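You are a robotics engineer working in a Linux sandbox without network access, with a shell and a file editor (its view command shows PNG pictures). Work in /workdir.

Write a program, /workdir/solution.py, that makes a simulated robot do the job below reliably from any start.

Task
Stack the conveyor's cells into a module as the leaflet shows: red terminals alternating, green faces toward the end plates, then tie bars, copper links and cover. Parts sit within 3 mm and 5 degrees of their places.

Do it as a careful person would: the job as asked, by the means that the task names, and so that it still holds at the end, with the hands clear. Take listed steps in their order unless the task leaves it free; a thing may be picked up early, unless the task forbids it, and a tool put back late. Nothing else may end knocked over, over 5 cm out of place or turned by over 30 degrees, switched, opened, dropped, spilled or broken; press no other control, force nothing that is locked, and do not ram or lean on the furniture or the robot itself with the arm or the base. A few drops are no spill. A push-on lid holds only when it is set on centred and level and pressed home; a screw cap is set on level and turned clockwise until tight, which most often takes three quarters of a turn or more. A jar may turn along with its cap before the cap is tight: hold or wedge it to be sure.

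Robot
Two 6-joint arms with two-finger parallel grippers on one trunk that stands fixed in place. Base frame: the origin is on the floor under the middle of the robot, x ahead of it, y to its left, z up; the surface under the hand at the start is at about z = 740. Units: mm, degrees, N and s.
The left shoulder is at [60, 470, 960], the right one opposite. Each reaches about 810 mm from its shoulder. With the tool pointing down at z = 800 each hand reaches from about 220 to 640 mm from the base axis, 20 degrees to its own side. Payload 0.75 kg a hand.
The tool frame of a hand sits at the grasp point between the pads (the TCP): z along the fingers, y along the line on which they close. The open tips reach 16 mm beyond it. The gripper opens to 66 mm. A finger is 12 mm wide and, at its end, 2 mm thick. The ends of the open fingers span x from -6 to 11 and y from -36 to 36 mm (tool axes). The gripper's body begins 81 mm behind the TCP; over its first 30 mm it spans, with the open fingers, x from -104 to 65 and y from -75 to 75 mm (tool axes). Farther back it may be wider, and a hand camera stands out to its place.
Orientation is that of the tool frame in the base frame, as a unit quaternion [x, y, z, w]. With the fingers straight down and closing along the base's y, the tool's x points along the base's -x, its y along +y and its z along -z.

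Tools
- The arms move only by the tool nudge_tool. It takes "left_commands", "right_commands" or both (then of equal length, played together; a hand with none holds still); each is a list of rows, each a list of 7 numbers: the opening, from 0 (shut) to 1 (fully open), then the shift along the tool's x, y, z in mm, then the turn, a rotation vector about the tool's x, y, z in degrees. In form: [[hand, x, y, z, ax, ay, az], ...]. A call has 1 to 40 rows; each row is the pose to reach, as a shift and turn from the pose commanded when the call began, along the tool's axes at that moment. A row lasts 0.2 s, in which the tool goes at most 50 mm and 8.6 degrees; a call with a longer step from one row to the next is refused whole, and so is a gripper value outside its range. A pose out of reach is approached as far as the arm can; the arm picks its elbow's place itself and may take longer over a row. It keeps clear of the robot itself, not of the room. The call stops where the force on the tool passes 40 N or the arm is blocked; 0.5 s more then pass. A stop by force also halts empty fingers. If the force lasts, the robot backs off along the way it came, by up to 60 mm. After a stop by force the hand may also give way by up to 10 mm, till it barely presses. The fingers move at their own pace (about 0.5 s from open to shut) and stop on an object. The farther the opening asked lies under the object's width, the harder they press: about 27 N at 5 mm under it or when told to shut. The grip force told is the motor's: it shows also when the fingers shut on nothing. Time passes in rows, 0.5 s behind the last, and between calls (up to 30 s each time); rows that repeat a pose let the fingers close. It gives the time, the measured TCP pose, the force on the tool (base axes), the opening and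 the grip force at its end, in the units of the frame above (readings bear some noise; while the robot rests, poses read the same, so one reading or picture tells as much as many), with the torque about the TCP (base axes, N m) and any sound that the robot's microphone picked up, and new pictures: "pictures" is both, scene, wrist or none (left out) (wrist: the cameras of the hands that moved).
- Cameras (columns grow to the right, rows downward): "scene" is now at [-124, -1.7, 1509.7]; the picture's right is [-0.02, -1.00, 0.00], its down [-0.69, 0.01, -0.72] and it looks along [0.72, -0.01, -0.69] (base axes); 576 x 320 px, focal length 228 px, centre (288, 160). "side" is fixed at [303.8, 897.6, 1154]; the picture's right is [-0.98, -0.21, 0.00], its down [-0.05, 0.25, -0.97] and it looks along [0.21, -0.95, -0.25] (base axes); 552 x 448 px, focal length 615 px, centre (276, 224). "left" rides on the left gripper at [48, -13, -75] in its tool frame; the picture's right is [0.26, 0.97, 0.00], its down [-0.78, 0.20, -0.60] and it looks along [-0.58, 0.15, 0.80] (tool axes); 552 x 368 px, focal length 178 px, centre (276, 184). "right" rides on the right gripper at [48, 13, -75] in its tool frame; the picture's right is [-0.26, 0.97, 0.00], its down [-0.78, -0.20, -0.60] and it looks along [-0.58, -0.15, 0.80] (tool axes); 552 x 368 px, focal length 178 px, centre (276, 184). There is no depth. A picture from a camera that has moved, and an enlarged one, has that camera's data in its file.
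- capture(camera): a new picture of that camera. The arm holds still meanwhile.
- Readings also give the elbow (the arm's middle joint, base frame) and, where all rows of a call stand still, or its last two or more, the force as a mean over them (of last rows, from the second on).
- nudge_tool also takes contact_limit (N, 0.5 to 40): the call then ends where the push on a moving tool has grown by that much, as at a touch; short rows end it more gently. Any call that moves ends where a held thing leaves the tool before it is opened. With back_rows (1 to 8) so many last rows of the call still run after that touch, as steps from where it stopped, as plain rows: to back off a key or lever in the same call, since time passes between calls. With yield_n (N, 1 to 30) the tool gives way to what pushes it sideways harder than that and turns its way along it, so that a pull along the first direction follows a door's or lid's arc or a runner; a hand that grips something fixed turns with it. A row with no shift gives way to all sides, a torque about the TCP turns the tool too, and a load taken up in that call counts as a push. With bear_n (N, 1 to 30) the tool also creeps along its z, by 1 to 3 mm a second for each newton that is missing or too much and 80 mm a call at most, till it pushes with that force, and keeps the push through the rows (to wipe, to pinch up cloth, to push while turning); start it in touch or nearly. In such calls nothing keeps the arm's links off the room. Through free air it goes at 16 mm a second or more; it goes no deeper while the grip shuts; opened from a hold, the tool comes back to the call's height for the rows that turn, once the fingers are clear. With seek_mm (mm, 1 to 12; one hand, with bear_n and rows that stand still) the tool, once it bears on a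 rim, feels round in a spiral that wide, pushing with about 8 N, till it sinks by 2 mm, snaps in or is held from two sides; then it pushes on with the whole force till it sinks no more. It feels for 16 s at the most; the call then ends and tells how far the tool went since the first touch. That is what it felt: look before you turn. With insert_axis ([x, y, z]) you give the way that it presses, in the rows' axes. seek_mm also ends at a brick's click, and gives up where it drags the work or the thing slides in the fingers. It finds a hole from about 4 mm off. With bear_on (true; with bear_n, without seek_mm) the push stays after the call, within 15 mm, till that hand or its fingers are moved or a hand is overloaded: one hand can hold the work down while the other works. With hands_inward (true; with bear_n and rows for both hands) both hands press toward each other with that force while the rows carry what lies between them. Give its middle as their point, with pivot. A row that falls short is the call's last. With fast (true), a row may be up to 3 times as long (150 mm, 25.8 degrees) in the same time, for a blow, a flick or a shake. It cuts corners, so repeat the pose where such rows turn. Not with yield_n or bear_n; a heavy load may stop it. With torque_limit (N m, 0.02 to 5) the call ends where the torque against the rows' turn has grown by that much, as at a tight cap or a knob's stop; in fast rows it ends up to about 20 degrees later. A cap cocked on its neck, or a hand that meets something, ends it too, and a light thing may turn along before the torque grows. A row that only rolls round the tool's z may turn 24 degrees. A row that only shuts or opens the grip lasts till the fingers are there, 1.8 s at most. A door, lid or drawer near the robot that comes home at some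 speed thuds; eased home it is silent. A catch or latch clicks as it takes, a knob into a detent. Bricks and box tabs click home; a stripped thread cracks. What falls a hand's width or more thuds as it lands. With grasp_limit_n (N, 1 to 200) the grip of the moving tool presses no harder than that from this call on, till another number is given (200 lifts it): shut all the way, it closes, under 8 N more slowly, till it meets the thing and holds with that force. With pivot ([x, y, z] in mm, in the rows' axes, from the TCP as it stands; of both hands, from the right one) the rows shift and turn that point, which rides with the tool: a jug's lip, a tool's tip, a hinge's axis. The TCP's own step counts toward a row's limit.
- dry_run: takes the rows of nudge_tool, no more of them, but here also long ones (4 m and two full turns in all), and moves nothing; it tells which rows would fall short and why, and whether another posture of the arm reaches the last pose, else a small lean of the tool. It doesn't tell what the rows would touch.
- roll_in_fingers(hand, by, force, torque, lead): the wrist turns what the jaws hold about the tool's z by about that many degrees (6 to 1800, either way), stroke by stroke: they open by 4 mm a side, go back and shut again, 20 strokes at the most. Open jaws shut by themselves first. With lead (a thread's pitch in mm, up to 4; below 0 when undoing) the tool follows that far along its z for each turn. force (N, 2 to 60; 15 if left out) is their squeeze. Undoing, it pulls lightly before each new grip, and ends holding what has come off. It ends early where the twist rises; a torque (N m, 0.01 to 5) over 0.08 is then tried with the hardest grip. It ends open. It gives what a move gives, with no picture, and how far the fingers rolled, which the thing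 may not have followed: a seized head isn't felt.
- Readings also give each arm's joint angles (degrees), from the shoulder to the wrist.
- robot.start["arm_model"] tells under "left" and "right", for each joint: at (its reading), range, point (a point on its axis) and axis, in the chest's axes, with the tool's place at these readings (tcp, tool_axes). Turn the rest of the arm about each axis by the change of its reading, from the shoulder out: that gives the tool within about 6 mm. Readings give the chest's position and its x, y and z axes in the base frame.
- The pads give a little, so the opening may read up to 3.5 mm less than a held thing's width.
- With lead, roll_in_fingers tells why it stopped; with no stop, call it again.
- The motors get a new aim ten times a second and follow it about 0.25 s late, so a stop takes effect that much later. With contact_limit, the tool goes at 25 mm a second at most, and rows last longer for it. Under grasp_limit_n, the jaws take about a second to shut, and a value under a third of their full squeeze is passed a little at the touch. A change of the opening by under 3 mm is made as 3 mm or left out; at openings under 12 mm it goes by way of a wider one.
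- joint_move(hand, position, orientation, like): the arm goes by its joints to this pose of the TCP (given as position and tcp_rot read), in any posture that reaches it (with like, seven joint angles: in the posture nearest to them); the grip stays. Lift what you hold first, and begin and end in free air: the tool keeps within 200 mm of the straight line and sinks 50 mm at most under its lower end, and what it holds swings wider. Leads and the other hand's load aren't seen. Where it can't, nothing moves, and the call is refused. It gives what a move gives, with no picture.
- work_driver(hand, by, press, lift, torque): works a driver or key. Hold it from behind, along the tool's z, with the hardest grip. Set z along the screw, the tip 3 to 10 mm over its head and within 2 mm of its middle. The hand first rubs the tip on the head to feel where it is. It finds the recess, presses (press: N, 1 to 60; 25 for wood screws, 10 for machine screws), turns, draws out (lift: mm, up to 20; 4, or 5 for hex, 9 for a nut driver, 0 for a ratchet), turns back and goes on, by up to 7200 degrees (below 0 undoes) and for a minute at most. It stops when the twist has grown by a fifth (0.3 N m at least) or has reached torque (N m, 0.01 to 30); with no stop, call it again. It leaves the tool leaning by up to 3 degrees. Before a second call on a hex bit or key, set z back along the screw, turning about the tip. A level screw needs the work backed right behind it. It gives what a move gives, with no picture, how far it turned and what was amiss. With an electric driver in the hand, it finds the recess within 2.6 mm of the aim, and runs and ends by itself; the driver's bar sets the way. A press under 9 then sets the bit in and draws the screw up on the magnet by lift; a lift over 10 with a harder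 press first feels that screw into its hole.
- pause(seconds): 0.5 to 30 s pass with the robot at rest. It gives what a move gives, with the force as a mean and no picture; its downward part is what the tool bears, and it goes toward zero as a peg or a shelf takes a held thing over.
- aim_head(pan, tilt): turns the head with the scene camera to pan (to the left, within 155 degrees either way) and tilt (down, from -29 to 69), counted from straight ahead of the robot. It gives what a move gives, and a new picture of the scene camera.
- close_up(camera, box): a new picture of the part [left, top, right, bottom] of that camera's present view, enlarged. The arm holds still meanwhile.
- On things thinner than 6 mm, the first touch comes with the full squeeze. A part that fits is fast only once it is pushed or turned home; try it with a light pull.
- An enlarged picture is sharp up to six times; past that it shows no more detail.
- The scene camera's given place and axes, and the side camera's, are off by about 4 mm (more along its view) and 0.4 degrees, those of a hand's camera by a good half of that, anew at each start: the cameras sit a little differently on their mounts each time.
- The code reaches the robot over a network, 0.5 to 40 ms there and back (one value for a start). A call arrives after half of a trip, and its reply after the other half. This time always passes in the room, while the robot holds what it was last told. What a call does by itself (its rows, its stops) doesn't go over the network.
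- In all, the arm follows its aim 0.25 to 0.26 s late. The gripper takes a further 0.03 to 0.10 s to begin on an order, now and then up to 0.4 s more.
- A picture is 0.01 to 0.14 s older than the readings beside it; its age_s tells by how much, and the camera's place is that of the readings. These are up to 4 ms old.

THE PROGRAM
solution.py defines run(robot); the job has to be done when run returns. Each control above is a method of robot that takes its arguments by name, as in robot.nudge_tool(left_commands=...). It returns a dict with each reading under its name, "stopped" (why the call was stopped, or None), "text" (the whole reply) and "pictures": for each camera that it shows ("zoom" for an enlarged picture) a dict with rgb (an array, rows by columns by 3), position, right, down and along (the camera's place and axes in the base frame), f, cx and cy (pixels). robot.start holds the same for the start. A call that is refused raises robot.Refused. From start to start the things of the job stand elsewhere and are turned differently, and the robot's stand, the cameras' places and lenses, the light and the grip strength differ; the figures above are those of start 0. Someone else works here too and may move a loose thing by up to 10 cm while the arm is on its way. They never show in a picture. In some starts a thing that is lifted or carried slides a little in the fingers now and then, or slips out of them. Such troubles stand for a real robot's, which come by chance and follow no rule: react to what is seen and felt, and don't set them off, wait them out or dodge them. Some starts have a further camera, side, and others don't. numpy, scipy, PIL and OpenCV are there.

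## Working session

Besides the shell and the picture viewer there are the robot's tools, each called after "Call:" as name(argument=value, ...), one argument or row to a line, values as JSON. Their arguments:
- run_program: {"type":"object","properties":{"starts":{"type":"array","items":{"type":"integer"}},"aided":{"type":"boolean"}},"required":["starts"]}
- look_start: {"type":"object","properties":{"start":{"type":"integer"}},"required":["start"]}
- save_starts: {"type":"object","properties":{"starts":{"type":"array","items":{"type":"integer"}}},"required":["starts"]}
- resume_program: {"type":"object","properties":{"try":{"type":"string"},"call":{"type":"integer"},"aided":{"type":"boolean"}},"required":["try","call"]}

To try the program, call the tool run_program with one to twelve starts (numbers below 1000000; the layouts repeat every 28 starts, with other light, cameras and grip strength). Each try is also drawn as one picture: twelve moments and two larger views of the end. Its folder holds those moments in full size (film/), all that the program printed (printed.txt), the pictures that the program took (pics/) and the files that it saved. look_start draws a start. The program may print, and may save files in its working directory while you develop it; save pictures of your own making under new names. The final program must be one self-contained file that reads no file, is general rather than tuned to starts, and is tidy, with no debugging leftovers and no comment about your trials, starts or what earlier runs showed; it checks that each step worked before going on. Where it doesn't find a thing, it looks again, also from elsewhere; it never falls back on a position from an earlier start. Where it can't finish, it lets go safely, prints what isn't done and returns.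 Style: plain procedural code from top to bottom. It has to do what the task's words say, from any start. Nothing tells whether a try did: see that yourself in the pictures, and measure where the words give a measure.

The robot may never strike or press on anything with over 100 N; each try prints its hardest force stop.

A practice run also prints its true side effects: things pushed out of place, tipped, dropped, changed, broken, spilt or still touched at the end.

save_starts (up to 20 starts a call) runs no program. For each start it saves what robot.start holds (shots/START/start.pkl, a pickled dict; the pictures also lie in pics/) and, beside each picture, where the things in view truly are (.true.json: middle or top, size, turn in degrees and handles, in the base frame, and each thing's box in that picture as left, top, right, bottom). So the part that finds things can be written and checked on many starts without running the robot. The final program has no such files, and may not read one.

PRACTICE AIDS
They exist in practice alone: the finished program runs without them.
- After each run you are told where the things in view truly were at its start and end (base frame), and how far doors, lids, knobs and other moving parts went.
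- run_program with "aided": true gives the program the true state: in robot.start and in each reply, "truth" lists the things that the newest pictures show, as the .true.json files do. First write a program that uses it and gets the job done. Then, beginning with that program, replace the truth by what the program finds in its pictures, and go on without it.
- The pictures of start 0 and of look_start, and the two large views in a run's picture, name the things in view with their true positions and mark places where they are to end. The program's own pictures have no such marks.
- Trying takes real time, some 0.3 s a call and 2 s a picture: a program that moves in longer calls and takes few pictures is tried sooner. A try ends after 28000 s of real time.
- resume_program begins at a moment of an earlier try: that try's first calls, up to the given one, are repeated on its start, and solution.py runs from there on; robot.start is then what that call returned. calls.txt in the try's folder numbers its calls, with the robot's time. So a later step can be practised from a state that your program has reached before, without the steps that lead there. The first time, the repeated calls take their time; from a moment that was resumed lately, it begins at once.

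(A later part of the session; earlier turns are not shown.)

```bash
cd /workdir && cat move.py arm.py
```

```text
from arm import *
from see import *
PLAY = np.array([0.17, 0.8, 0.5, 0.2, 0.27, 0.2])
SAG = np.array([0, -1.2, -0.25, 0, -0.15, 0])
JITTER = np.array([0.1, 0.13, 0.2, 0.13, 0.2, 0.13])
GIVE = np.array([0, 0.0095, 0.01, 0.02, 0.02, 0])
SUBSETS = np.array(list(product((0, 1), repeat=6)))[1:]
LOWEST, HIGHEST, LEANS = np.array([-167, -80, 34, -167, 14, -167]), np.array([167, 65, 148, 167, 120, 167]), np.arange(-10, 45, 0.2)
MOUNT = {'left': pose((47.7, -12.6, -74.7), turn((-31.14, -23.95, 72.45))), 'right': pose((47.7, 12.6, -74.8), turn((-25.68, -33.35, 100.83)))}
ERRORS = np.r_[1, 0.7, 0.7, 2.5, 2, 2.5, 2.5, 2.5, 2.5, 0.25, 0.25, 0.25, 6, 6, 5]

class Mishap(Exception):
    """A step has not gone as planned."""

def need(condition, failure):
    if not condition:
        raise Mishap(failure)

def attempt(step, job, *arguments):
    """Runs a step, and tells whether it went through."""
    try:
        step(job, *arguments)
    except (Mishap, job.robot.Refused, np.linalg.LinAlgError) as mishap:
        print(f'{step.__name__}: {mishap}')
        return False
    return True

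def new_arm(name, picture):
    """`error` holds the offsets of the six joints, of the camera's mount and of the shoulder;
    `offset` is what the last picture of the module added to them."""
    return SimpleNamespace(name=name, error=np.zeros(15), spread=np.diag(ERRORS ** 2), offset=pose(), opening=1.0, aim=None,
                           held=None, grip=None, parked=False, adrift=False, bias=SAG.copy(),
                           lens={'f': picture['f'], 'centre': picture['centre']})

def note(job, reply):
    for arm in job.arms:
        arm.q = joints(arm.name, pose(reply[arm.name + '_position'], Rotation.from_quat(reply[arm.name + '_tcp_rot']).as_matrix()))
        arm.gap = reply[arm.name + '_finger_gap']
        if arm.held:
            arm.held.pose = tool(arm) @ arm.grip
    job.reply = reply

def tool(arm, q=None, error=None):
    """Where the tool truly is."""
    q, error = arm.q if q is None else q, arm.error if error is None else error
    return arm.offset @ pose(error[12:]) @ chain(arm.name, q + error[:6])

def camera(arm, q=None, error=None):
    error = arm.error if error is None else error
    return tool(arm, q, error) @ moved(MOUNT[arm.name], error[6:12])

def reading_for(arm, T):
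    return joints(arm.name, pose(-arm.error[12:]) @ inv(arm.offset) @ T) - arm.error[:6]

def slopes(arm):
    """The tool's step for a degree of each joint."""
    T, *others = tool(arm, arm.q + np.vstack([np.zeros(6), 0.01 * np.eye(6)]))
    return np.array([difference(other, T) / 0.01 for other in others]).T

def strain(q):
    """Below 0 where the joints have room to spare at these readings; else by how many degrees they lack it."""
    return np.maximum(LOWEST - q, q - HIGHEST).max(-1)

def too_heavy(q, weight):
    """Whether the shoulder, which then still holds and lowers the arm, is too weak to raise it at these readings."""
    _, a, b, roll, bend, _ = np.radians(q).T
    elbow = 60 * np.cos(a) + 300 * np.sin(a)
    wrist = elbow + 300 * np.sin(a + b)
    tip = wrist + 205 * (np.cos(bend) * np.sin(a + b) + np.sin(bend) * np.cos(roll) * np.cos(a + b))
    return (7.85 * elbow + 8.73 * wrist + (2.84 + weight) * tip).T > 11300

def load(arm):
    return arm.held.kind.weight if arm.held else 0

def slipped(arm):
    return arm.held is not None and arm.gap < arm.grasp.width - 5

def adapt(arm, change):
    """Corrects the joints' sag by what a move has shown. More than friction explains means that the commanded pose has drifted."""
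    arm.adrift |= (np.abs(arm.bias + change - SAG) > 2 * PLAY).any()
    arm.bias = np.clip(arm.bias + change, SAG - 1.5 * PLAY, SAG + 1.5 * PLAY)

def centres(arm, path):
    """The commands under which the joints rest at the readings of a path, midway in their friction."""
    rise = [chain(arm.name, path + e)[..., 2, 3] - chain(arm.name, path)[..., 2, 3] for e in np.eye(6)]
    return path + arm.bias + load(arm) * GIVE * np.transpose(rise)

def jump(job, arm, q):
    """Goes to the readings q by the joints; this also fixes the pose that the arm is told. Tells whether it went."""
    if arm.adrift:
        arm.bias, arm.adrift = SAG.copy(), False
    T = chain(arm.name, centres(arm, q))
    try:
        note(job, job.robot.joint_move(hand=arm.name, position=T[:3, 3].tolist(), orientation=Rotation.from_matrix(T[:3, :3]).as_quat().tolist(),
                                       like=np.insert(q, 2, 0).tolist()))
    except job.robot.Refused:
        arm.aim = chain(arm.name, arm.q) if arm.aim is None else arm.aim
        return False
    arm.aim = T
    return True

def send(job, arm, commands):
    """Plays joint commands as rows, adding rows where a step is too long."""
    aims = [arm.aim]
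    for T in chain(arm.name, np.array(commands)):
        step = difference(T, aims[-1])
        parts = int(max(np.linalg.norm(step[:3]) / 49, np.linalg.norm(step[3:]) / 8.4)) + 1
        aims += [moved(aims[-1], step * (k + 1) / parts) for k in range(parts)]
    for first in range(1, len(aims), 40):
        steps = [inv(arm.aim) @ T for T in aims[first:first + 40]]
        rows = [np.r_[arm.opening, step[:3, 3], rotvec(step[:3, :3])].tolist() for step in steps]
        note(job, job.robot.nudge_tool(**{arm.name + '_commands': rows}))
        arm.aim = aims[first + len(rows) - 1]
        arm.adrift |= 'out of reach' in job.reply['text']
        if job.reply['stopped']:
            print('STOP', tool(arm)[:3, 3], arm.q, arm.gap)  #dbg
            for each in job.arms:
                each.aim, each.adrift = chain(each.name, each.q), True
        need(not slipped(arm), 'the part has slipped out of the fingers')
        need(not job.reply['stopped'], job.reply['stopped'])

def posture(arm, T, low, high):
    """Readings for a tool pose, leaned about the foot of what is held as far as the reach and the shoulder's bounds demand."""
    pivot = (T @ arm.grip if arm.held else T)[:3, 3]
    q = reading_for(arm, pose(pivot, turn(np.outer(LEANS, unit(np.cross(pivot - shoulder(arm.name), Z))))) @ pose(-pivot) @ T)
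    best = q[(np.maximum(strain(q) - 2, 0) + np.abs(np.clip(q[:, 1], low, high) - q[:, 1]) + 0.2 * np.abs(LEANS)).argmin()]
    best[1] = np.clip(best[1], low, high)
    return np.clip(best, LOWEST - 3, HIGHEST + 3)

def through(arm, start, poses, highs):
    """Readings from those at the start through tool poses. At each, the shoulder angle stays under its high if it can."""
    path = [start]
    for T, high in zip(poses, highs):
        low = path[-1][1] if too_heavy(path[-1], load(arm)) else -90
        path.append(posture(arm, T, low, max(low, high)))

def straight(arm, start, T, high):
    A = tool(arm, start)
    step = difference(T, A)
    shares = np.linspace(0, 1, int(np.linalg.norm(step[:3]) / 12) + 2)[1:]
    return through(arm, start, [moved(A, share * step) for share in shares], [high] * len(shares))

def paced(arm, path, speed):
    """Readings along a path, one for each row, slow at both ends."""
    T = chain(arm.name, path)
    turns = np.linalg.norm(rotvec(T[1:, :3, :3] @ T[:-1, :3, :3].transpose(0, 2, 1)), axis=1)
    rows = np.r_[0, np.cumsum(np.maximum(np.linalg.norm(np.diff(T[:, :3, 3], axis=0), axis=1) / (0.2 * speed), turns / 7.5))]
    count = int(rows[-1] + min(rows[-1], 2) + 0.98)
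    pace = np.minimum(np.minimum(np.arange(count), np.arange(count)[::-1]) + 1, 3)
    return np.transpose([np.interp(np.cumsum(pace) / max(pace.sum(), 1) * rows[-1], rows, column) for column in path.T])

def follow(job, arm, legs, speed, learn=True):
    """Moves along paths of readings, leading each joint by its sag and friction, and lets the joints come to rest.
    Till the last path, a shoulder that is heavily laden is braced against sinking."""
    rows, before = [paced(arm, leg, speed) for leg in legs], arm.q
    path = np.vstack([*rows, legs[-1][-1]])
    braced = too_heavy(path, load(arm) + 1) & (np.arange(len(path)) < len(path) - len(rows[-1]) - 1) & (load(arm) > 0)
    commands, way, anchor, rest = [], np.zeros(6), arm.q, centres(arm, path)
    for q, centre, brace in zip(path, rest, braced):
        going = np.abs(q - anchor) > 0.12
        way, anchor = np.where(going, np.sign(q - anchor), way), np.where(going, q, anchor)
        if brace:
            way[1] = 0 if going[1] and way[1] > 0 else -2
        commands.append(centre + way * PLAY)
    arm.parked = False
    send(job, arm, commands + [commands[-1], rest[-1]])
    LOG.append(('glide', arm.name, before, path[-1], commands[-1], way, arm.q, arm.held and arm.held.kind.name, arm.bias.copy(), job.reply[arm.name + '_force'], learn))  #dbg
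    if learn:
        adapt(arm, 0.4 * np.clip(path[-1] - arm.q, -1, 1) * (np.abs(path[-1] - before) > 0.6))

def glide(job, arm, *goals, speed=80, learn=True, high=90):
    legs = [[arm.q]]
    for T in goals:
        legs.append(straight(arm, legs[-1][-1], T, high))
    follow(job, arm, legs[1:], speed, learn)

def hunt(job, arm, T, point, tolerance, tries=10):
    """Brings the tool to T in small steps of few joints, till the miss at `point` is within tolerance along each axis.
    A miss in height is counted along the way on which the shoulder alone would lower the point. Gives the miss in mm."""
    stuck, A = np.zeros(6), lever(point - T[:3, 3])
    drop = A @ slopes(arm)[:, 1]
    A[:2] -= np.outer(drop[:2] / drop[2], A[2])
    A /= np.array(tolerance)[:, None]
    for count in range(tries + 1):
        miss, J = A @ difference(T, tool(arm)), A @ slopes(arm)
        if miss @ miss < 1.5 + 0.2 * count or count == tries:
            print('  hunt', count, miss * tolerance)  #dbg
            return np.linalg.norm((miss * tolerance)[:3])
        steps = np.linalg.pinv(J * SUBSETS[:, None]) @ miss * SUBSETS
        steps /= np.maximum(np.abs(steps).max(1, keepdims=True) / 2, 1)
        cost = ((steps @ J.T - miss) ** 2).sum(1) + SUBSETS @ ((J * JITTER) ** 2).sum(0) + 0.1 * (steps ** 2).sum(1)
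        cost[(steps[:, 1] < 0) & too_heavy(arm.q, load(arm)) | (strain(arm.q + steps) > max(4, strain(arm.q)))] = np.inf
        step = steps[cost.argmin()]
        before, rest = arm.q, centres(arm, arm.q + step)
        command = rest + np.sign(step) * (PLAY + stuck * JITTER)
        send(job, arm, [command, command, rest])
        LOG.append(('hunt', arm.name, before, before + step, command, np.sign(step), arm.q, arm.held and arm.held.kind.name, arm.bias.copy(), job.reply[arm.name + '_force'], True))  #dbg
        stuck = np.where(step != 0, (stuck + 0.5) * (np.abs(arm.q - before) < 0.3 * np.abs(step)), stuck)
        adapt(arm, 0.25 * np.clip(before + step - arm.q, -0.6, 0.6))

def set_gap(job, arm, gap):
    arm.opening = gap / 66
    note(job, job.robot.nudge_tool(**{arm.name + '_commands': [[arm.opening, 0, 0, 0, 0, 0, 0]]}))

def close_up(job, name, view, points, margin):
    """An enlarged picture of the part of a camera's view that holds the points."""
    uv = project(view, points)
    lo, hi = np.maximum(uv.min(0) - margin, 0), np.minimum(uv.max(0) + margin, 2 * view['centre'])
    if (hi - lo < 20).any():
        lo, hi = np.zeros(2), 2 * view['centre']
    return as_picture(job.robot.close_up(camera=name, box=np.r_[lo, hi].round().tolist())['pictures']['zoom'])

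def wrist_picture(job, arm, points, margin=20):
    """A picture of the points by the hand's camera, with the fingers masked."""
    eye = camera(arm)
    pic = close_up(job, arm.name, {**arm.lens, 'pose': eye}, points, margin)
    slope = np.array([difference(camera(arm, error=arm.error + 0.1 * e), eye) / 0.1 for e in np.eye(15)]).T
    pic.update(pose=eye, doubt=slope @ arm.spread @ slope.T + spread(1, 0.3))
    mask = np.zeros(pic['rgb'].shape[:2], np.uint8)
    for side in (-1, 1):
        uv = project(pic, apply(tool(arm), finger(side, arm.gap))).clip(-9000, 9000).astype(np.int32)
        for lower, upper in zip(uv, uv[1:]):
            cv2.fillConvexPoly(mask, cv2.convexHull(np.vstack([lower, upper])), 1)
    pic['mask'] = cv2.distanceTransform(1 - mask, cv2.DIST_L2, 3) < 0.025 * pic['f']
    keep(arm.name, pic, q=arm.q, gap=arm.gap, tool=tool(arm), error=arm.error, held=arm.held and (arm.held.kind.name, arm.grip), things=[(t.kind.name, t.pose) for t in job.things])  #dbg
    return pic

def scene_pictures(job, middles, width):
    """Enlarged pictures by the scene camera, each about `width` mm wide at one of the points."""
    pics, (right, down) = [], job.scene['pose'][:3, :2].T
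    for middle in middles:
        pic = close_up(job, 'scene', job.scene, middle + width * np.outer((-1, 1), 0.5 * right + 0.2 * down), 0)
        pic.update(pose=job.scene['pose'], doubt=job.scene['doubt'])
        keep('scene', pic, things=[(t.kind.name, t.pose) for t in job.things])  #dbg
        pics.append(pic)
    return pics

def group(things, origin):
    """Several things as one model about `origin`."""
    edges = np.vstack([placed(looks(thing.kind, thing.pose).edges, inv(origin) @ thing.pose) for thing in things])
    return SimpleNamespace(edges=edges, boxes=np.vstack([np.sort(apply(inv(origin) @ thing.pose, thing.kind.boxes), 1) for thing in things]))

def best_fit(pics, model, guess, cov, others=(), rounds=5):
    """Fits from several starts until two agree on the best pose."""
    results, draws = [], np.random.default_rng(1).normal(size=(rounds, 6)) @ np.linalg.cholesky(cov).T
    for k in range(rounds):
        results.append(fit(pics, model, moved(guess, 0.8 * draws[k] * (k > 0)), cov, others))
        results.sort(key=lambda result: -result[1])
        if k and results[1][1] > max(0.5, results[0][1] - 0.02):
            break
    return results[0]

def outline(thing):
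    return apply(thing.pose, thing.kind.edges[::5, :3])
from vis import *
SIDE = {'left': -1, 'right': 1}
LINKS = np.array([(0, 0, 0), (60, 0, 300), (0, 0, 300), (0, 0, 0), (0, 0, 0), (0, 0, 200)], float)
DOWN = turn(180 * Y)

def shoulder(hand):
    return np.array([60, -470 * SIDE[hand], 960.0])

def chain(hand, q):
    """Tool poses at the joint angles q."""
    T = pose(shoulder(hand))
    for axis, angle, link in zip((SIDE[hand] * Z, Y, Y, SIDE[hand] * Z, Y, SIDE[hand] * Z), np.transpose(q), LINKS):
        T = T @ pose(rotation=turn(np.multiply.outer(angle, axis))) @ pose(link)
    return T

def joints(hand, T):
    """Joint angles for tool poses, with the elbow up."""
    x, y, z = (T[..., :3, 3] - 200 * T[..., :3, 2] - shoulder(hand)).T
    upper, slant = np.hypot(60, 300), np.arctan2(60, 300)
    bend = np.arccos(np.clip((x * x + y * y + z * z - upper ** 2 - 300 ** 2) / (600 * upper), -1, 1))
    swing = np.arctan2(y, x)
    lift = np.arctan2(np.hypot(x, y), z) - np.arctan2(300 * np.sin(bend), upper + 300 * np.cos(bend))
    N = turn(np.multiply.outer(-np.degrees(lift + bend), Y)) @ turn(np.multiply.outer(-np.degrees(swing), Z)) @ T[..., :3, :3]
    wrist = np.arctan2(N[..., 1, 2], N[..., 0, 2]), np.arccos(np.clip(N[..., 2, 2], -1, 1)), np.arctan2(N[..., 2, 1], -N[..., 2, 0])
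    return np.degrees([swing, lift - slant, bend + slant, *wrist]).T * [SIDE[hand], 1, 1, SIDE[hand], 1, SIDE[hand]]

def finger(side, gap):
    """Corners of a finger's cross-sections in the tool frame, from the tip up."""
    return np.array([[(u * width, side * (gap / 2 + y), 16 - up) for u in (-1, 1) for y in (inner, outer)]
                     for up, width, inner, outer in ((0, 6.4, 0, 2.4), (30, 17, 2, 16.5), (52, 25, 4, 24.5), (68, 30, 5, 27), (78, 21, 6, 27))])

@cache
def finger_points(gap):
    """Points on both fingers, densest at the tips."""
    points = []
    for side in (-1, 1):
        corners = finger(side, gap).reshape(5, 12)
        for up in (0, 3, 6, 10, 14, 19, 24, 30, 37, 44, 52, 60, 68, 78):
            a, b, c, d = np.reshape([np.interp(up, (0, 30, 52, 68, 78), column) for column in corners.T], (4, 3))
            points += [np.linspace(a, c, 4 + up // 15), np.linspace(b, d, 4 + up // 15), [(a + b) / 2, (c + d) / 2]]
    return np.vstack(points)

def shell(boxes, spacing):
    """Points on the faces of boxes."""
    points = []
    for lo, hi in np.array(boxes, float):
        grid = np.array(list(product(*(np.linspace(a, b, int((b - a) / spacing) + 2) for a, b in zip(lo, hi)))))
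        points.append(grid[((grid == lo) | (grid == hi)).any(1)])
    return np.vstack(points)

HAND_BOXES = np.array([((-22, -75, -100), (22, 75, -72)), ((22, -30, -95), (65, 30, -70)), ((-120, -24, -135), (-45, 24, -89)),
                       ((-45, -35, -170), (35, 35, -100)), ((-45, -45, -245), (45, 45, -170))], float)
HAND_POINTS = shell(HAND_BOXES, 20)
ROBOT_DECK = ((0, -600, 0), (185, 600, 850))
```

```bash
cd /workdir && cat find.py job.py
```

```text
from hand import *
PARTS = ((CELL, 8), (PLATE, 2), (COVER, 1), (BAR, 2), (LINK, 7))
VIEWS = [(0, 0, 0, 220), (60, 25, 0, 200), (120, 10, 20, 200), (60, 0, -20, 180), (0, 35, 0, 260), (-60, 10, 20, 200), (-120, 20, -20, 200), (-60, 0, 0, 260)]

def view_from(job, arm, middle, yaw, lean, roll, height):
    """Takes the hand to where its camera looks down on a point."""
    out = unit((middle - shoulder(arm.name)) * [1, 1, 0])
    R = turn(lean * np.cross(out, Z) + roll * out) @ turn((yaw + np.degrees(np.arctan2(out[1], out[0]))) * Z) @ DOWN
    ray = R @ (-0.3, 0, 1)
    T = pose(middle + ray * (max(middle[2] + height, TABLE + 260) - middle[2]) / ray[2] - R @ MOUNT[arm.name][:3, 3], R)
    T[2, 3] = max(T[2, 3], TABLE + 205)
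    poses = pose(np.outer(np.arange(0, 200, 8), -out)) @ T
    easy = strain(reading_for(arm, poses)) < -4
    need(easy.any(), 'the viewpoint is out of reach')
    make_room(job, arm)
    travel(job, arm, poses[easy.argmax()])

def calibrate(job, arm, things, origin):
    """Finds the arm's errors from pictures of things whose places are known. Tells whether enough of them served."""
    model, sights = group(things, origin), []
    corners = apply(origin, model.edges[::10, :3])

    def misses(error):
        return np.concatenate([error / ERRORS] + [root @ difference(seen, camera(arm, q, error)) for q, seen, root in sights])
    for view in VIEWS:
        if not attempt(view_from, job, arm, np.r_[corners[:, :2].mean(0), np.median(corners[:, 2])], *view):
            continue
        pic = wrist_picture(job, arm, corners, 30)
        fitted, share, information = best_fit([pic], model, origin, doubt(pic, origin), solids(apart_from(job.things, *things)))
        print(' ', arm.name, round(share, 2), difference(fitted, origin).round(1))  #dbg
        if share > 0.5:
            A = lever(origin[:3, 3] - pic['pose'][:3, 3])
            cov = np.linalg.inv(A.T @ information @ A + 1e-4 * np.eye(6)) + spread(0.3, 0.1)
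            sights.append((arm.q, origin @ inv(fitted) @ pic['pose'], np.linalg.cholesky(np.linalg.inv(cov)).T))
            result = least_squares(misses, arm.error, loss='soft_l1', f_scale=2)
            arm.error, arm.spread = result.x, np.linalg.inv(result.jac.T @ result.jac)
    print(arm.error.round(2), misses(arm.error)[15:].std())  #dbg
    return len(sights) >= 3

def overview(job):
    return scene_pictures(job, apply(job.base.pose, [(0, 390, 100), (50, 0, 20), (30, -400, 0)]), 850)

def work_area(job):
    return job.base.pose[:2, 3] - (260, 700), job.base.pose[:2, 3] + (380, 700)

def mark_green(job, pics):
    """Takes the two cells whose sides have shown the most green for the green ones."""
    for cell, pic in product(loose(job, CELL), pics):
        points, eye = apply(cell.pose, list(product((-50, -25, 0, 25, 50), [14], (55, 65, 74)))), pic['pose'][:3, 3]
        if unit(eye - points[0]) @ cell.pose[:3, 1] > 0.25:
            cell.olive = max(cell.olive, (colour_at([pic], points, COLOURS.index('olive')) * ~hidden(eye, points, solids(job.things))).mean())
    cells = sorted((thing for thing in job.things + job.lost if thing.kind is CELL), key=lambda cell: -cell.olive)
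    for rank, cell in enumerate(cells):
        cell.green = rank < 2 and cell.olive > 0.3
    job.greens = sum(cell.green for cell in cells)

def survey(job, pan, tilt):
    """Finds the fixture and the parts by the scene camera. Tells whether it saw the fixture and the conveyor's cells."""
    job.scene = {**as_picture(job.robot.aim_head(pan=pan, tilt=tilt)['pictures']['scene']), 'doubt': spread(5, 0.4)}
    job.things, job.lost = detect([job.scene], BASE, TABLE, ((150, -800), (900, 600)), 1), []
    if not job.things:
        return False
    base = job.base = job.things[0]
    pics = scene_pictures(job, [base.pose[:3, 3] + (0, 15, 20)], 450)
    T = best_fit(pics, BASE, base.pose, doubt(pics[0], base.pose))[0]
    base.pose, base.fixed = upright(T, TABLE), True
    job.scene.update(pose=base.pose @ inv(T) @ job.scene['pose'], doubt=spread(1, 0.08))
    pics = overview(job)
    for kind, count in PARTS:
        found = detect(pics, kind, BELT if kind is CELL else TABLE, work_area(job), count, job.things)
        print(kind.name, len(found))  #dbg
        job.things += found
        job.lost += [part(kind, base.pose @ pose((200, -100, 0))) for _ in range(count - len(found))]
    if len(loose(job, CELL)) < 5:
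        return False
    mark_green(job, pics)
    furnish(job, loose(job, CELL))
    return True

def furnish(job, cells):
    """Marks out the conveyor with its end stop, the leaflet behind the parts, and the free table top."""
    frame = job.base.pose
    belt = apply(inv(frame), np.vstack([outline(cell) for cell in cells]))
    parts = apply(inv(frame), np.vstack([outline(thing) for thing in job.things if thing.kind is not CELL]))
    back = max(parts[parts[:, 1] > -200, 0].max(), 230)
    leaflet = [((back + 10 + x, -220, 0), (back + 40 + x, 320, 1.5 * x)) for x in range(0, 200, 10)]
    lo, hi = job.conveyor = np.array([belt.min(0) - (45, 32, 50), np.r_[belt.max(0)[:2] + (45, 60), belt[:, 2].min() + 8]])
    job.furniture.append((frame, np.array([job.conveyor, (lo, (hi[0], lo[1] + 28, hi[2] + 12))] + leaflet)))
    row = [cell.pose[1, 3] for cell in cells]
    lanes = [cell.pose @ pose((x, 0, 0), turn(yaw * Z)) for cell in cells for x in range(-75, 76, 25) for yaw in (0, 180)]
    job.lanes = np.array([lane for lane in lanes if min(row) - 5 < lane[1, 3] < max(row) + 5])
    xs = np.arange(-112, -300, -3)
    uv = np.rint(project(job.scene, apply(frame, list(product(xs, range(-300, 101, 20), [0]))))).astype(int).clip(0, 2 * job.scene['centre'].astype(int))
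    shade = np.median(job.scene['smooth'][uv[:, 1], uv[:, 0]].sum(1).reshape(len(xs), -1), 1)
    job.table = np.array([(xs[(shade[2:] - shade[:-2]).argmin()] + 12, parts[:, 1].min()), (back, hi[1])])
    print('table', job.table.round().tolist(), 'green', [round(float(cell.olive), 2) for cell in cells])  #dbg

def discredit(job, kind, T):
    """What the merit of a find loses because a close look has shown no such thing there."""
    return 0.2 * sum(miss.kind is kind and np.linalg.norm((miss.pose - T)[:3, 3]) < 12 for miss in job.misses)

def regain(job, thing, T):
    print('FOUND', thing.kind.name, T[:3, 3], round(lean_of(T)), difference(T, thing.pose))  #dbg
    thing.pose, thing.merit, job.things, job.lost = T, 1, job.things + [thing], apart_from(job.lost, thing)

def track_down(job, pics, thing):
    """Looks for a lost thing round its last place: standing level or tilted or, if it is tall, toppled to either side."""
    kind, below = thing.kind, upright(thing.pose, level_under(job, thing.pose))
    for play, angles in (0.3, [0]), (5, [0, -90, 90] if kind.hinges else [0]):
        finds = [(merit - discredit(job, kind, T), T) for angle in angles for merit, T in trace(pics, kind, tipped(kind, below, angle), play, solids(job.things))
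                 if not any(other.kind is kind and same(kind, other.pose, T) for other in job.things)]
        merit, T = max(finds, key=lambda find: find[0], default=(0, None))
        print('  trace', play, round(merit, 2))  #dbg
        if merit > (kind.share + 0.08 if play > 1 else max(kind.share + 0.08, 0.72)):
            return regain(job, thing, T if lean_of(T) > 2 else upright(T, T[2, 3]))

def recognise(job, pics):
    """Gives the lost parts the places at which the pictures show new things of their kinds."""
    for thing in job.lost:
        if thing.merit:
            track_down(job, pics, thing)
    for (kind, _), level in product(PARTS, (TABLE, BELT, TABLE + FLOOR, TABLE + FLOOR + 95)):
        count = sum(thing.kind is kind for thing in job.lost)
        for new in detect(pics, kind, level, work_area(job), count + 1, job.things) if count else ():
            lost = [thing for thing in job.lost if thing.kind is kind]
            if lost and abs(level_under(job, new.pose) - level) < 5 and new.merit - discredit(job, kind, new.pose) > 0.9 * kind.share:
                regain(job, min(lost, key=lambda thing: np.linalg.norm(thing.pose[:2, 3] - new.pose[:2, 3])), new.pose)
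    mark_green(job, pics)

def search(job):
    """Looks for lost parts and for the green faces: by the scene camera, then by the hands' cameras from several sides."""
    job.searched = True
    for arm in job.arms:
        attempt(park, job, arm)
    recognise(job, overview(job))
    places = apply(job.base.pose, list(product((200, -100), (-350, -100, 150, 400), [0])))
    hint = upright(job.lost[-1].pose, TABLE)[:3, 3] if job.lost else job.lanes[:, :3, 3].mean(0)
    for view, middle in product(VIEWS[::2], sorted([hint, *places], key=lambda place: np.linalg.norm(place - hint))):
        arm = min(job.arms, key=lambda arm: np.linalg.norm(shoulder(arm.name) - middle))
        if (job.lost or job.greens < 2) and attempt(view_from, job, arm, middle, *view[:3], 300):
            recognise(job, [wrist_picture(job, arm, middle[None], 600)])
from find import *

def tilted(home, angle):
    """A cell leaning away from its neighbour on its far edge, which leaves room for the finger between them."""
    edge = home[:3, 3] + 13.25 * Y
    return pose(edge, turn(-angle * X)) @ pose(-edge) @ home

def slots(job):
    """The module's places in the leaflet's order. A part meets its guides at the heights of the `entries`,
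    is let go at one of the `seats` and comes to rest at one of the `homes`."""
    def slot(kind, place, yaw, entries, tolerance, centring, aside=0, holders=(), half=0, green=False):
        homes = [pose(place, turn(angle * Z)) for angle in ([yaw] if kind is CELL else [yaw, yaw + 180])]
        seats = [tilted(homes[0], angle) for angle in (8.5, 11)] if kind is CELL else homes
        return SimpleNamespace(kind=kind, homes=job.base.pose @ homes, seats=job.base.pose @ seats, entries=entries, tolerance=tolerance, centring=centring,
                               aside=aside, green=green, holders=holders, points=apply(job.base.pose @ homes[0], [(-half, 0, 15), (half, 0, 15)]))
    plates = [slot(PLATE, (0, side * PLATE_Y, FLOOR), 0, [POSTS], (1, 0.4, 1.2, 0.6, 0.6, 0.3), (0.6, 1.5, 1.5, 1.5, 1, 1), 12 * side) for side in (-1, 1)]
    cells = [slot(CELL, (0, (k - 3.5) * PITCH, FLOOR), 0 if k % 2 else 180, [POSTS, RAILS] if k == 7 else [RAILS], (0.4, 1.5, 1.2, 1, 0.5, 0.6),
                  (1, 0.45, 1.5, 1, 1, 0.5), 14, green=k in (0, 7)) for k in range(8)]
    bars = [slot(BAR, (x, 0, FLOOR + DECK), 90, [16], (0.4, 0.4, 1.2, 0.4, 1, 0.25), (0.6, 0.6, 1.5, 0.6, 1.5, 0.4), holders=(0, 9), half=PLATE_Y) for x in (26, -26)]
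    links = [slot(LINK, (-56 if k % 2 else 56, (k - 3) * PITCH, FLOOR + 95.3), 90, [8.5], (0.5, 0.5, 1.2, 2, 2, 1.5), (0.55, 0.55, 1.5, 2, 2, 1.5),
                  holders=(k + 1, k + 2), half=PITCH / 2) for k in (6, 4, 2, 0, 5, 3, 1)]
    cover = slot(COVER, (0, 0, FLOOR + DECK - 1), 90, [13], (0.4, 0.4, 1.2, 0.4, 0.6, 0.25), (0.6, 0.6, 1.5, 0.6, 1, 0.4), holders=(0, 9), half=PLATE_Y)
    return [plates[0], *cells, plates[1], *bars, *links, cover]

def finished(job):
    """The cells and plates that are still to come, in their places."""
    return [part(slot.kind, slot.homes[0]) for slot in job.slots[len(job.stack):10]]

def next_slot(job, thing):
    return next(slot for slot in job.slots[len(job.stack):] + job.slots if slot.kind is thing.kind and slot.green == thing.green)

def obstacle(boxes, T):
    return part(SimpleNamespace(body=np.array(boxes), boxes=np.array(boxes)), T)

def at_home(thing):
    miss = difference(thing.pose, thing.home)
    return np.hypot(*miss[:2]) < 2.7 and abs(miss[5]) < 4

def check(job, arm, thing, slot):
    """Makes sure that a part is in its place, by a second look if the first leaves doubt. One that can't be bettered stays."""
    things, thing.moved = [thing] + (job.stack[:-4:-1] if len(job.stack) < 10 else slot.mates), True
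    seen = inspect(job, arm, things)
    if not (seen and at_home(thing)) and attempt(view_from, job, arm, thing.home[:3, 3], 0, 10, 0, 200):
        thing.pose = thing.home
        seen = inspect(job, arm, things)
    if not seen:
        lose(job, thing)
        raise Mishap(f'the {thing.kind.name} is not seen in its place')
    need(at_home(thing) or thing.kind is CELL or len(thing.failures) > 1 or plan(job, thing, slot, job.things).cost > 15,
         f'the {thing.kind.name} is off its place')

def carry(job, thing, leg, slot):
    """Carries out a planned leg. A part that comes to its seat joins the stack if it is then seen to be in its place."""
    arm = leg.arm
    print('PLAN', desc(job, thing, leg), thing.kind.name, thing.pose[:3, 3])  #dbg
    make_room(job, arm)
    if leg.grasp.index < 0:
        return stand_up(job, arm, thing, leg.grasp, leg.slip)
    take(job, arm, thing, leg.grasp)
    if np.abs(difference(arm.grip, inv(leg.grasp.hold))[3:]).max() > 4:
        leg = plan(job, thing, *leg.task)
        need(leg.cost < np.inf, f'there is no way on for the {thing.kind.name} as it lies in the fingers')
        print('ANEW', desc(job, thing, leg))  #dbg
    if not leg.last:
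        return set_down(job, arm, leg.goal, leg.dragged)
    insert(job, arm, slot, leg.goal)
    check(job, arm, thing, slot)
    thing.fixed = True
    job.stack.append(thing)

def put_aside(job, arm):
    """Empties a hand: on a free spot, else where its thing was taken from, else right below."""
    if arm.held and not slipped(arm):
        leg = plan(job, arm.held, next_slot(job, arm.held), job.things, [job.base])
        if leg.cost < np.inf and not leg.dragged:
            attempt(set_down, job, arm, leg.goal)
    if arm.held and not slipped(arm):
        attempt(set_down, job, arm, arm.source)
    if arm.held:
        attempt(give_up, job, arm)

def transfer(job, thing, leg, slot=None):
    """Tries a leg. After a mishap it empties the hand and looks for what is lost."""
    if not attempt(carry, job, thing, leg, slot):
        print('FAILED')  #dbg
        thing.failures.append((leg.arm.name, leg.grasp.index))
        put_aside(job, leg.arm)
    leg.arm.offset = pose()
    if not job.searched:
        search(job)

def intrudes(thing, rooms):
    return hidden(thing.pose[:3, 3] + 900 * Z, outline(thing), solids(rooms)).any()

def move_aside(job, thing, rooms):
    """Moves a loose thing away if it reaches into one of the rooms. Tells whether it went about that."""
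    later = [job.base] + ([] if thing.kind is CELL else finished(job))
    if not intrudes(thing, rooms) or (leg := plan(job, thing, next_slot(job, thing), job.things, later, rooms)).cost == np.inf:
        return False
    transfer(job, thing, leg)
    return True

def clear_way(job, thing, slot, cost):
    """Moves one of the loose things aside that lie in a slot, or that bar an easier way of a thing to it: links or, if there is no way at all, cells.
    If they only bar a later leg of the only way, the thing makes the first. Tells whether anything was moved."""
    others = [other for other in apart_from(job.things, thing) if not other.fixed]
    if any(move_aside(job, other, [obstacle(thing.kind.body + [[-8], [8]], slot.seats[0])]) for other in others):
        return True
    for least, kind in (12, LINK), (np.inf, CELL):
        movable = [other for other in others if other.kind is LINK or other.kind is kind]
        if cost < least or thing.kind is LINK or (easier := plan(job, thing, slot, apart_from(job.things, *movable))).cost >= cost - 2:
            continue
        rooms = [obstacle(thing.kind.body + [[-22], [22]], moved(easier.goal, share * difference(thing.pose, easier.goal))) for share in np.linspace(0, 1, 8)]
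        rooms += [obstacle(boxes + [[-20], [20]], thing.pose @ easier.grasp.reach) for boxes in (HAND_BOXES, np.array([((0, -20, -70), (0, 20, 0))]))]
        barring = [(other, rooms if other.kind is CELL else rooms[:1]) for other in movable]
        if any(move_aside(job, *bar) for bar in barring):
            return True
        if cost == np.inf and not easier.last and not any(intrudes(*bar) for bar in barring):
            transfer(job, thing, easier)
            return True
    return False

def outlook(job, thing, slot):
    """The least cost of a part for a slot that follows the cells, and its first leg if that is best made before they come.
    The table before the stack stays free for the cells."""
    stack, front = finished(job)[:-1 if slot.kind is PLATE else None], obstacle([((-300, -100, 0), (100, 200, 5))], job.base.pose)
    waiting = plan(job, thing, slot, apart_from(job.things, *loose(job, CELL)) + stack).cost
    leg = plan(job, thing, slot, job.things, stack + [front]) if waiting > 9 else None
    print('  outlook', thing.kind.name, round(waiting, 1), leg and round(leg.cost, 1))  #dbg
    return (leg.cost, leg) if leg and leg.cost < waiting - 1 else (waiting, None)

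def prepare(job):
    """Brings forward the parts that the stack of cells would shut off."""
    for slot in job.slots[9], job.slots[10], job.slots[12], job.slots[-1]:
        for thing in loose(job, slot.kind):
            for _ in range(4):
                if job.lost or not (leg := outlook(job, thing, slot)[1]):
                    break
                transfer(job, thing, leg)

def choose(job, slot):
    """The loose part for a slot, and its first leg: one that is under way or near if it is easy to fetch, else the easiest.
    The first end plate is the one that would lose most by waiting."""
    front, choices = job.base.pose[:2, 3] - (150, 0), []
    for thing in sorted(loose(job, slot.kind), key=lambda thing: (not thing.moved, np.linalg.norm(thing.pose[:2, 3] - front))):
        if thing.green == slot.green and not (job.stack and choices and choices[-1][0] < 12):
            leg = plan(job, thing, slot, job.things)
            choices.append((leg.cost - (0 if job.stack else min(outlook(job, thing, job.slots[9])[0], 200)), thing, leg))
    return min(choices, key=lambda choice: choice[0], default=[None] * 3)[1:]

def fill(job, slot):
    """Brings the part that is easiest to fetch to a slot, trying anew after mishaps. Tells whether it is seated."""
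    slot.mates, count = [job.stack[k] for k in slot.holders], len(job.stack)
    for _ in range(14):
        if not job.searched or not any(thing.green == slot.green for thing in loose(job, slot.kind)):
            search(job)
        thing, leg = choose(job, slot)
        if not thing or slot.kind is CELL and job.greens < 2:
            return False
        if clear_way(job, thing, slot, leg.cost):
            continue
        if leg.cost == np.inf:
            print('NO PLAN', thing.kind.name, thing.pose[:3, 3])  #dbg
            return False
        transfer(job, thing, leg, slot)
        if len(job.stack) > count:
            return True
    return False

def get_ready(job):
    """Clears the view, finds the parts and measures the arms against them."""
    for arm in job.arms:
        jump(job, arm, arm.q - (0, 10, -4, 0, 0, 0))
        arm.parked = jump(job, arm, reading_for(arm, park_pose(arm)))
        attempt(park, job, arm)
    need(any(survey(job, pan, tilt) for pan, tilt in ((-14, 48), (10, 44), (-38, 44))), 'the fixture and the cells are not seen')
    cells, job.slots = loose(job, CELL), slots(job)
    job.searched = not job.lost and job.greens == 2
    mark(job, 'seen')  #dbg
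    if LAST < 0: return  #dbg
    marks = [(cells, pose(np.mean([cell.pose[:3, 3] for cell in cells], 0))), ([job.base], job.base.pose)]
    for arm, order in zip(job.arms, (marks, marks[::-1])):
        need(any(calibrate(job, arm, *mark) for mark in order), f'the {arm.name} camera does not show enough')

def build(job):
    """Fills the slots in their order."""
    for slot in job.slots[len(job.stack):]:
        if len(job.stack) >= LAST: return  #dbg
        mark(job, 's%d' % len(job.stack))  #dbg
        if len(job.stack) == 1:
            prepare(job)
            mark(job, 'p')  #dbg
        need(fill(job, slot), f'no {slot.kind.name} could be put in its place')

def run(robot):
    arms = [new_arm(hand, as_picture(robot.start['pictures'][hand])) for hand in SIDE]
    job = SimpleNamespace(robot=robot, arms=arms, things=[], furniture=[(pose(), np.array([ROBOT_DECK]))], stack=[], misses=[])
    mark(job, 'start')  #dbg
    note(job, robot.start)
    if not attempt(get_ready, job):
        print('Not done: nothing was stacked.')
        return
    go_on(job)  #dbg
def go_on(job):  #dbg
    if not attempt(build, job):
        print('Not done, as these parts are missing:', ', '.join(slot.kind.name for slot in job.slots[len(job.stack):]))
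    for arm in job.arms:
        put_aside(job, arm)
        attempt(park, job, arm)
LAST = 20  #dbg
def desc(job,thing,leg):  #dbg
    if leg.grasp.index<0: return 'RISE %s c%.0f h%d slip %d'%(leg.arm.name[0],leg.cost,leg.grasp.index,leg.slip)  #dbg
    qa=reading_for(leg.arm,thing.pose@leg.grasp.reach); qb=reading_for(leg.arm,leg.goal@leg.grasp.hold); w=thing.kind.weight  #dbg
    lean=np.degrees(np.arccos(-leg.grasp.hold[2,2])); ask=np.linalg.norm(rotvec((inv(leg.grasp.hold)@leg.grasp.reach)[:3,:3]))  #dbg
    return '%s c%.0f '%(leg.arm.name[0],leg.cost)+'DRAG'*leg.dragged+'L%.0f%s%s q%.0f%s>%.0f%s%s'%(lean,'x' if not leg.grasp.seats else '','a%.0f'%ask if ask>1 else '',qa[1],'H'*int(too_heavy(qa,w+.5)),qb[1],'H'*int(too_heavy(qb,w+.5)),('t%.0f/%.0f'%(np.degrees(np.arccos(leg.goal[2,2])),qb[2]) if thing.kind is CELL else '') if leg.last else '(%.0f,%.0f,%.0f)'%tuple(leg.goal[:3,3]-job.base.pose[:3,3]))  #dbg
```

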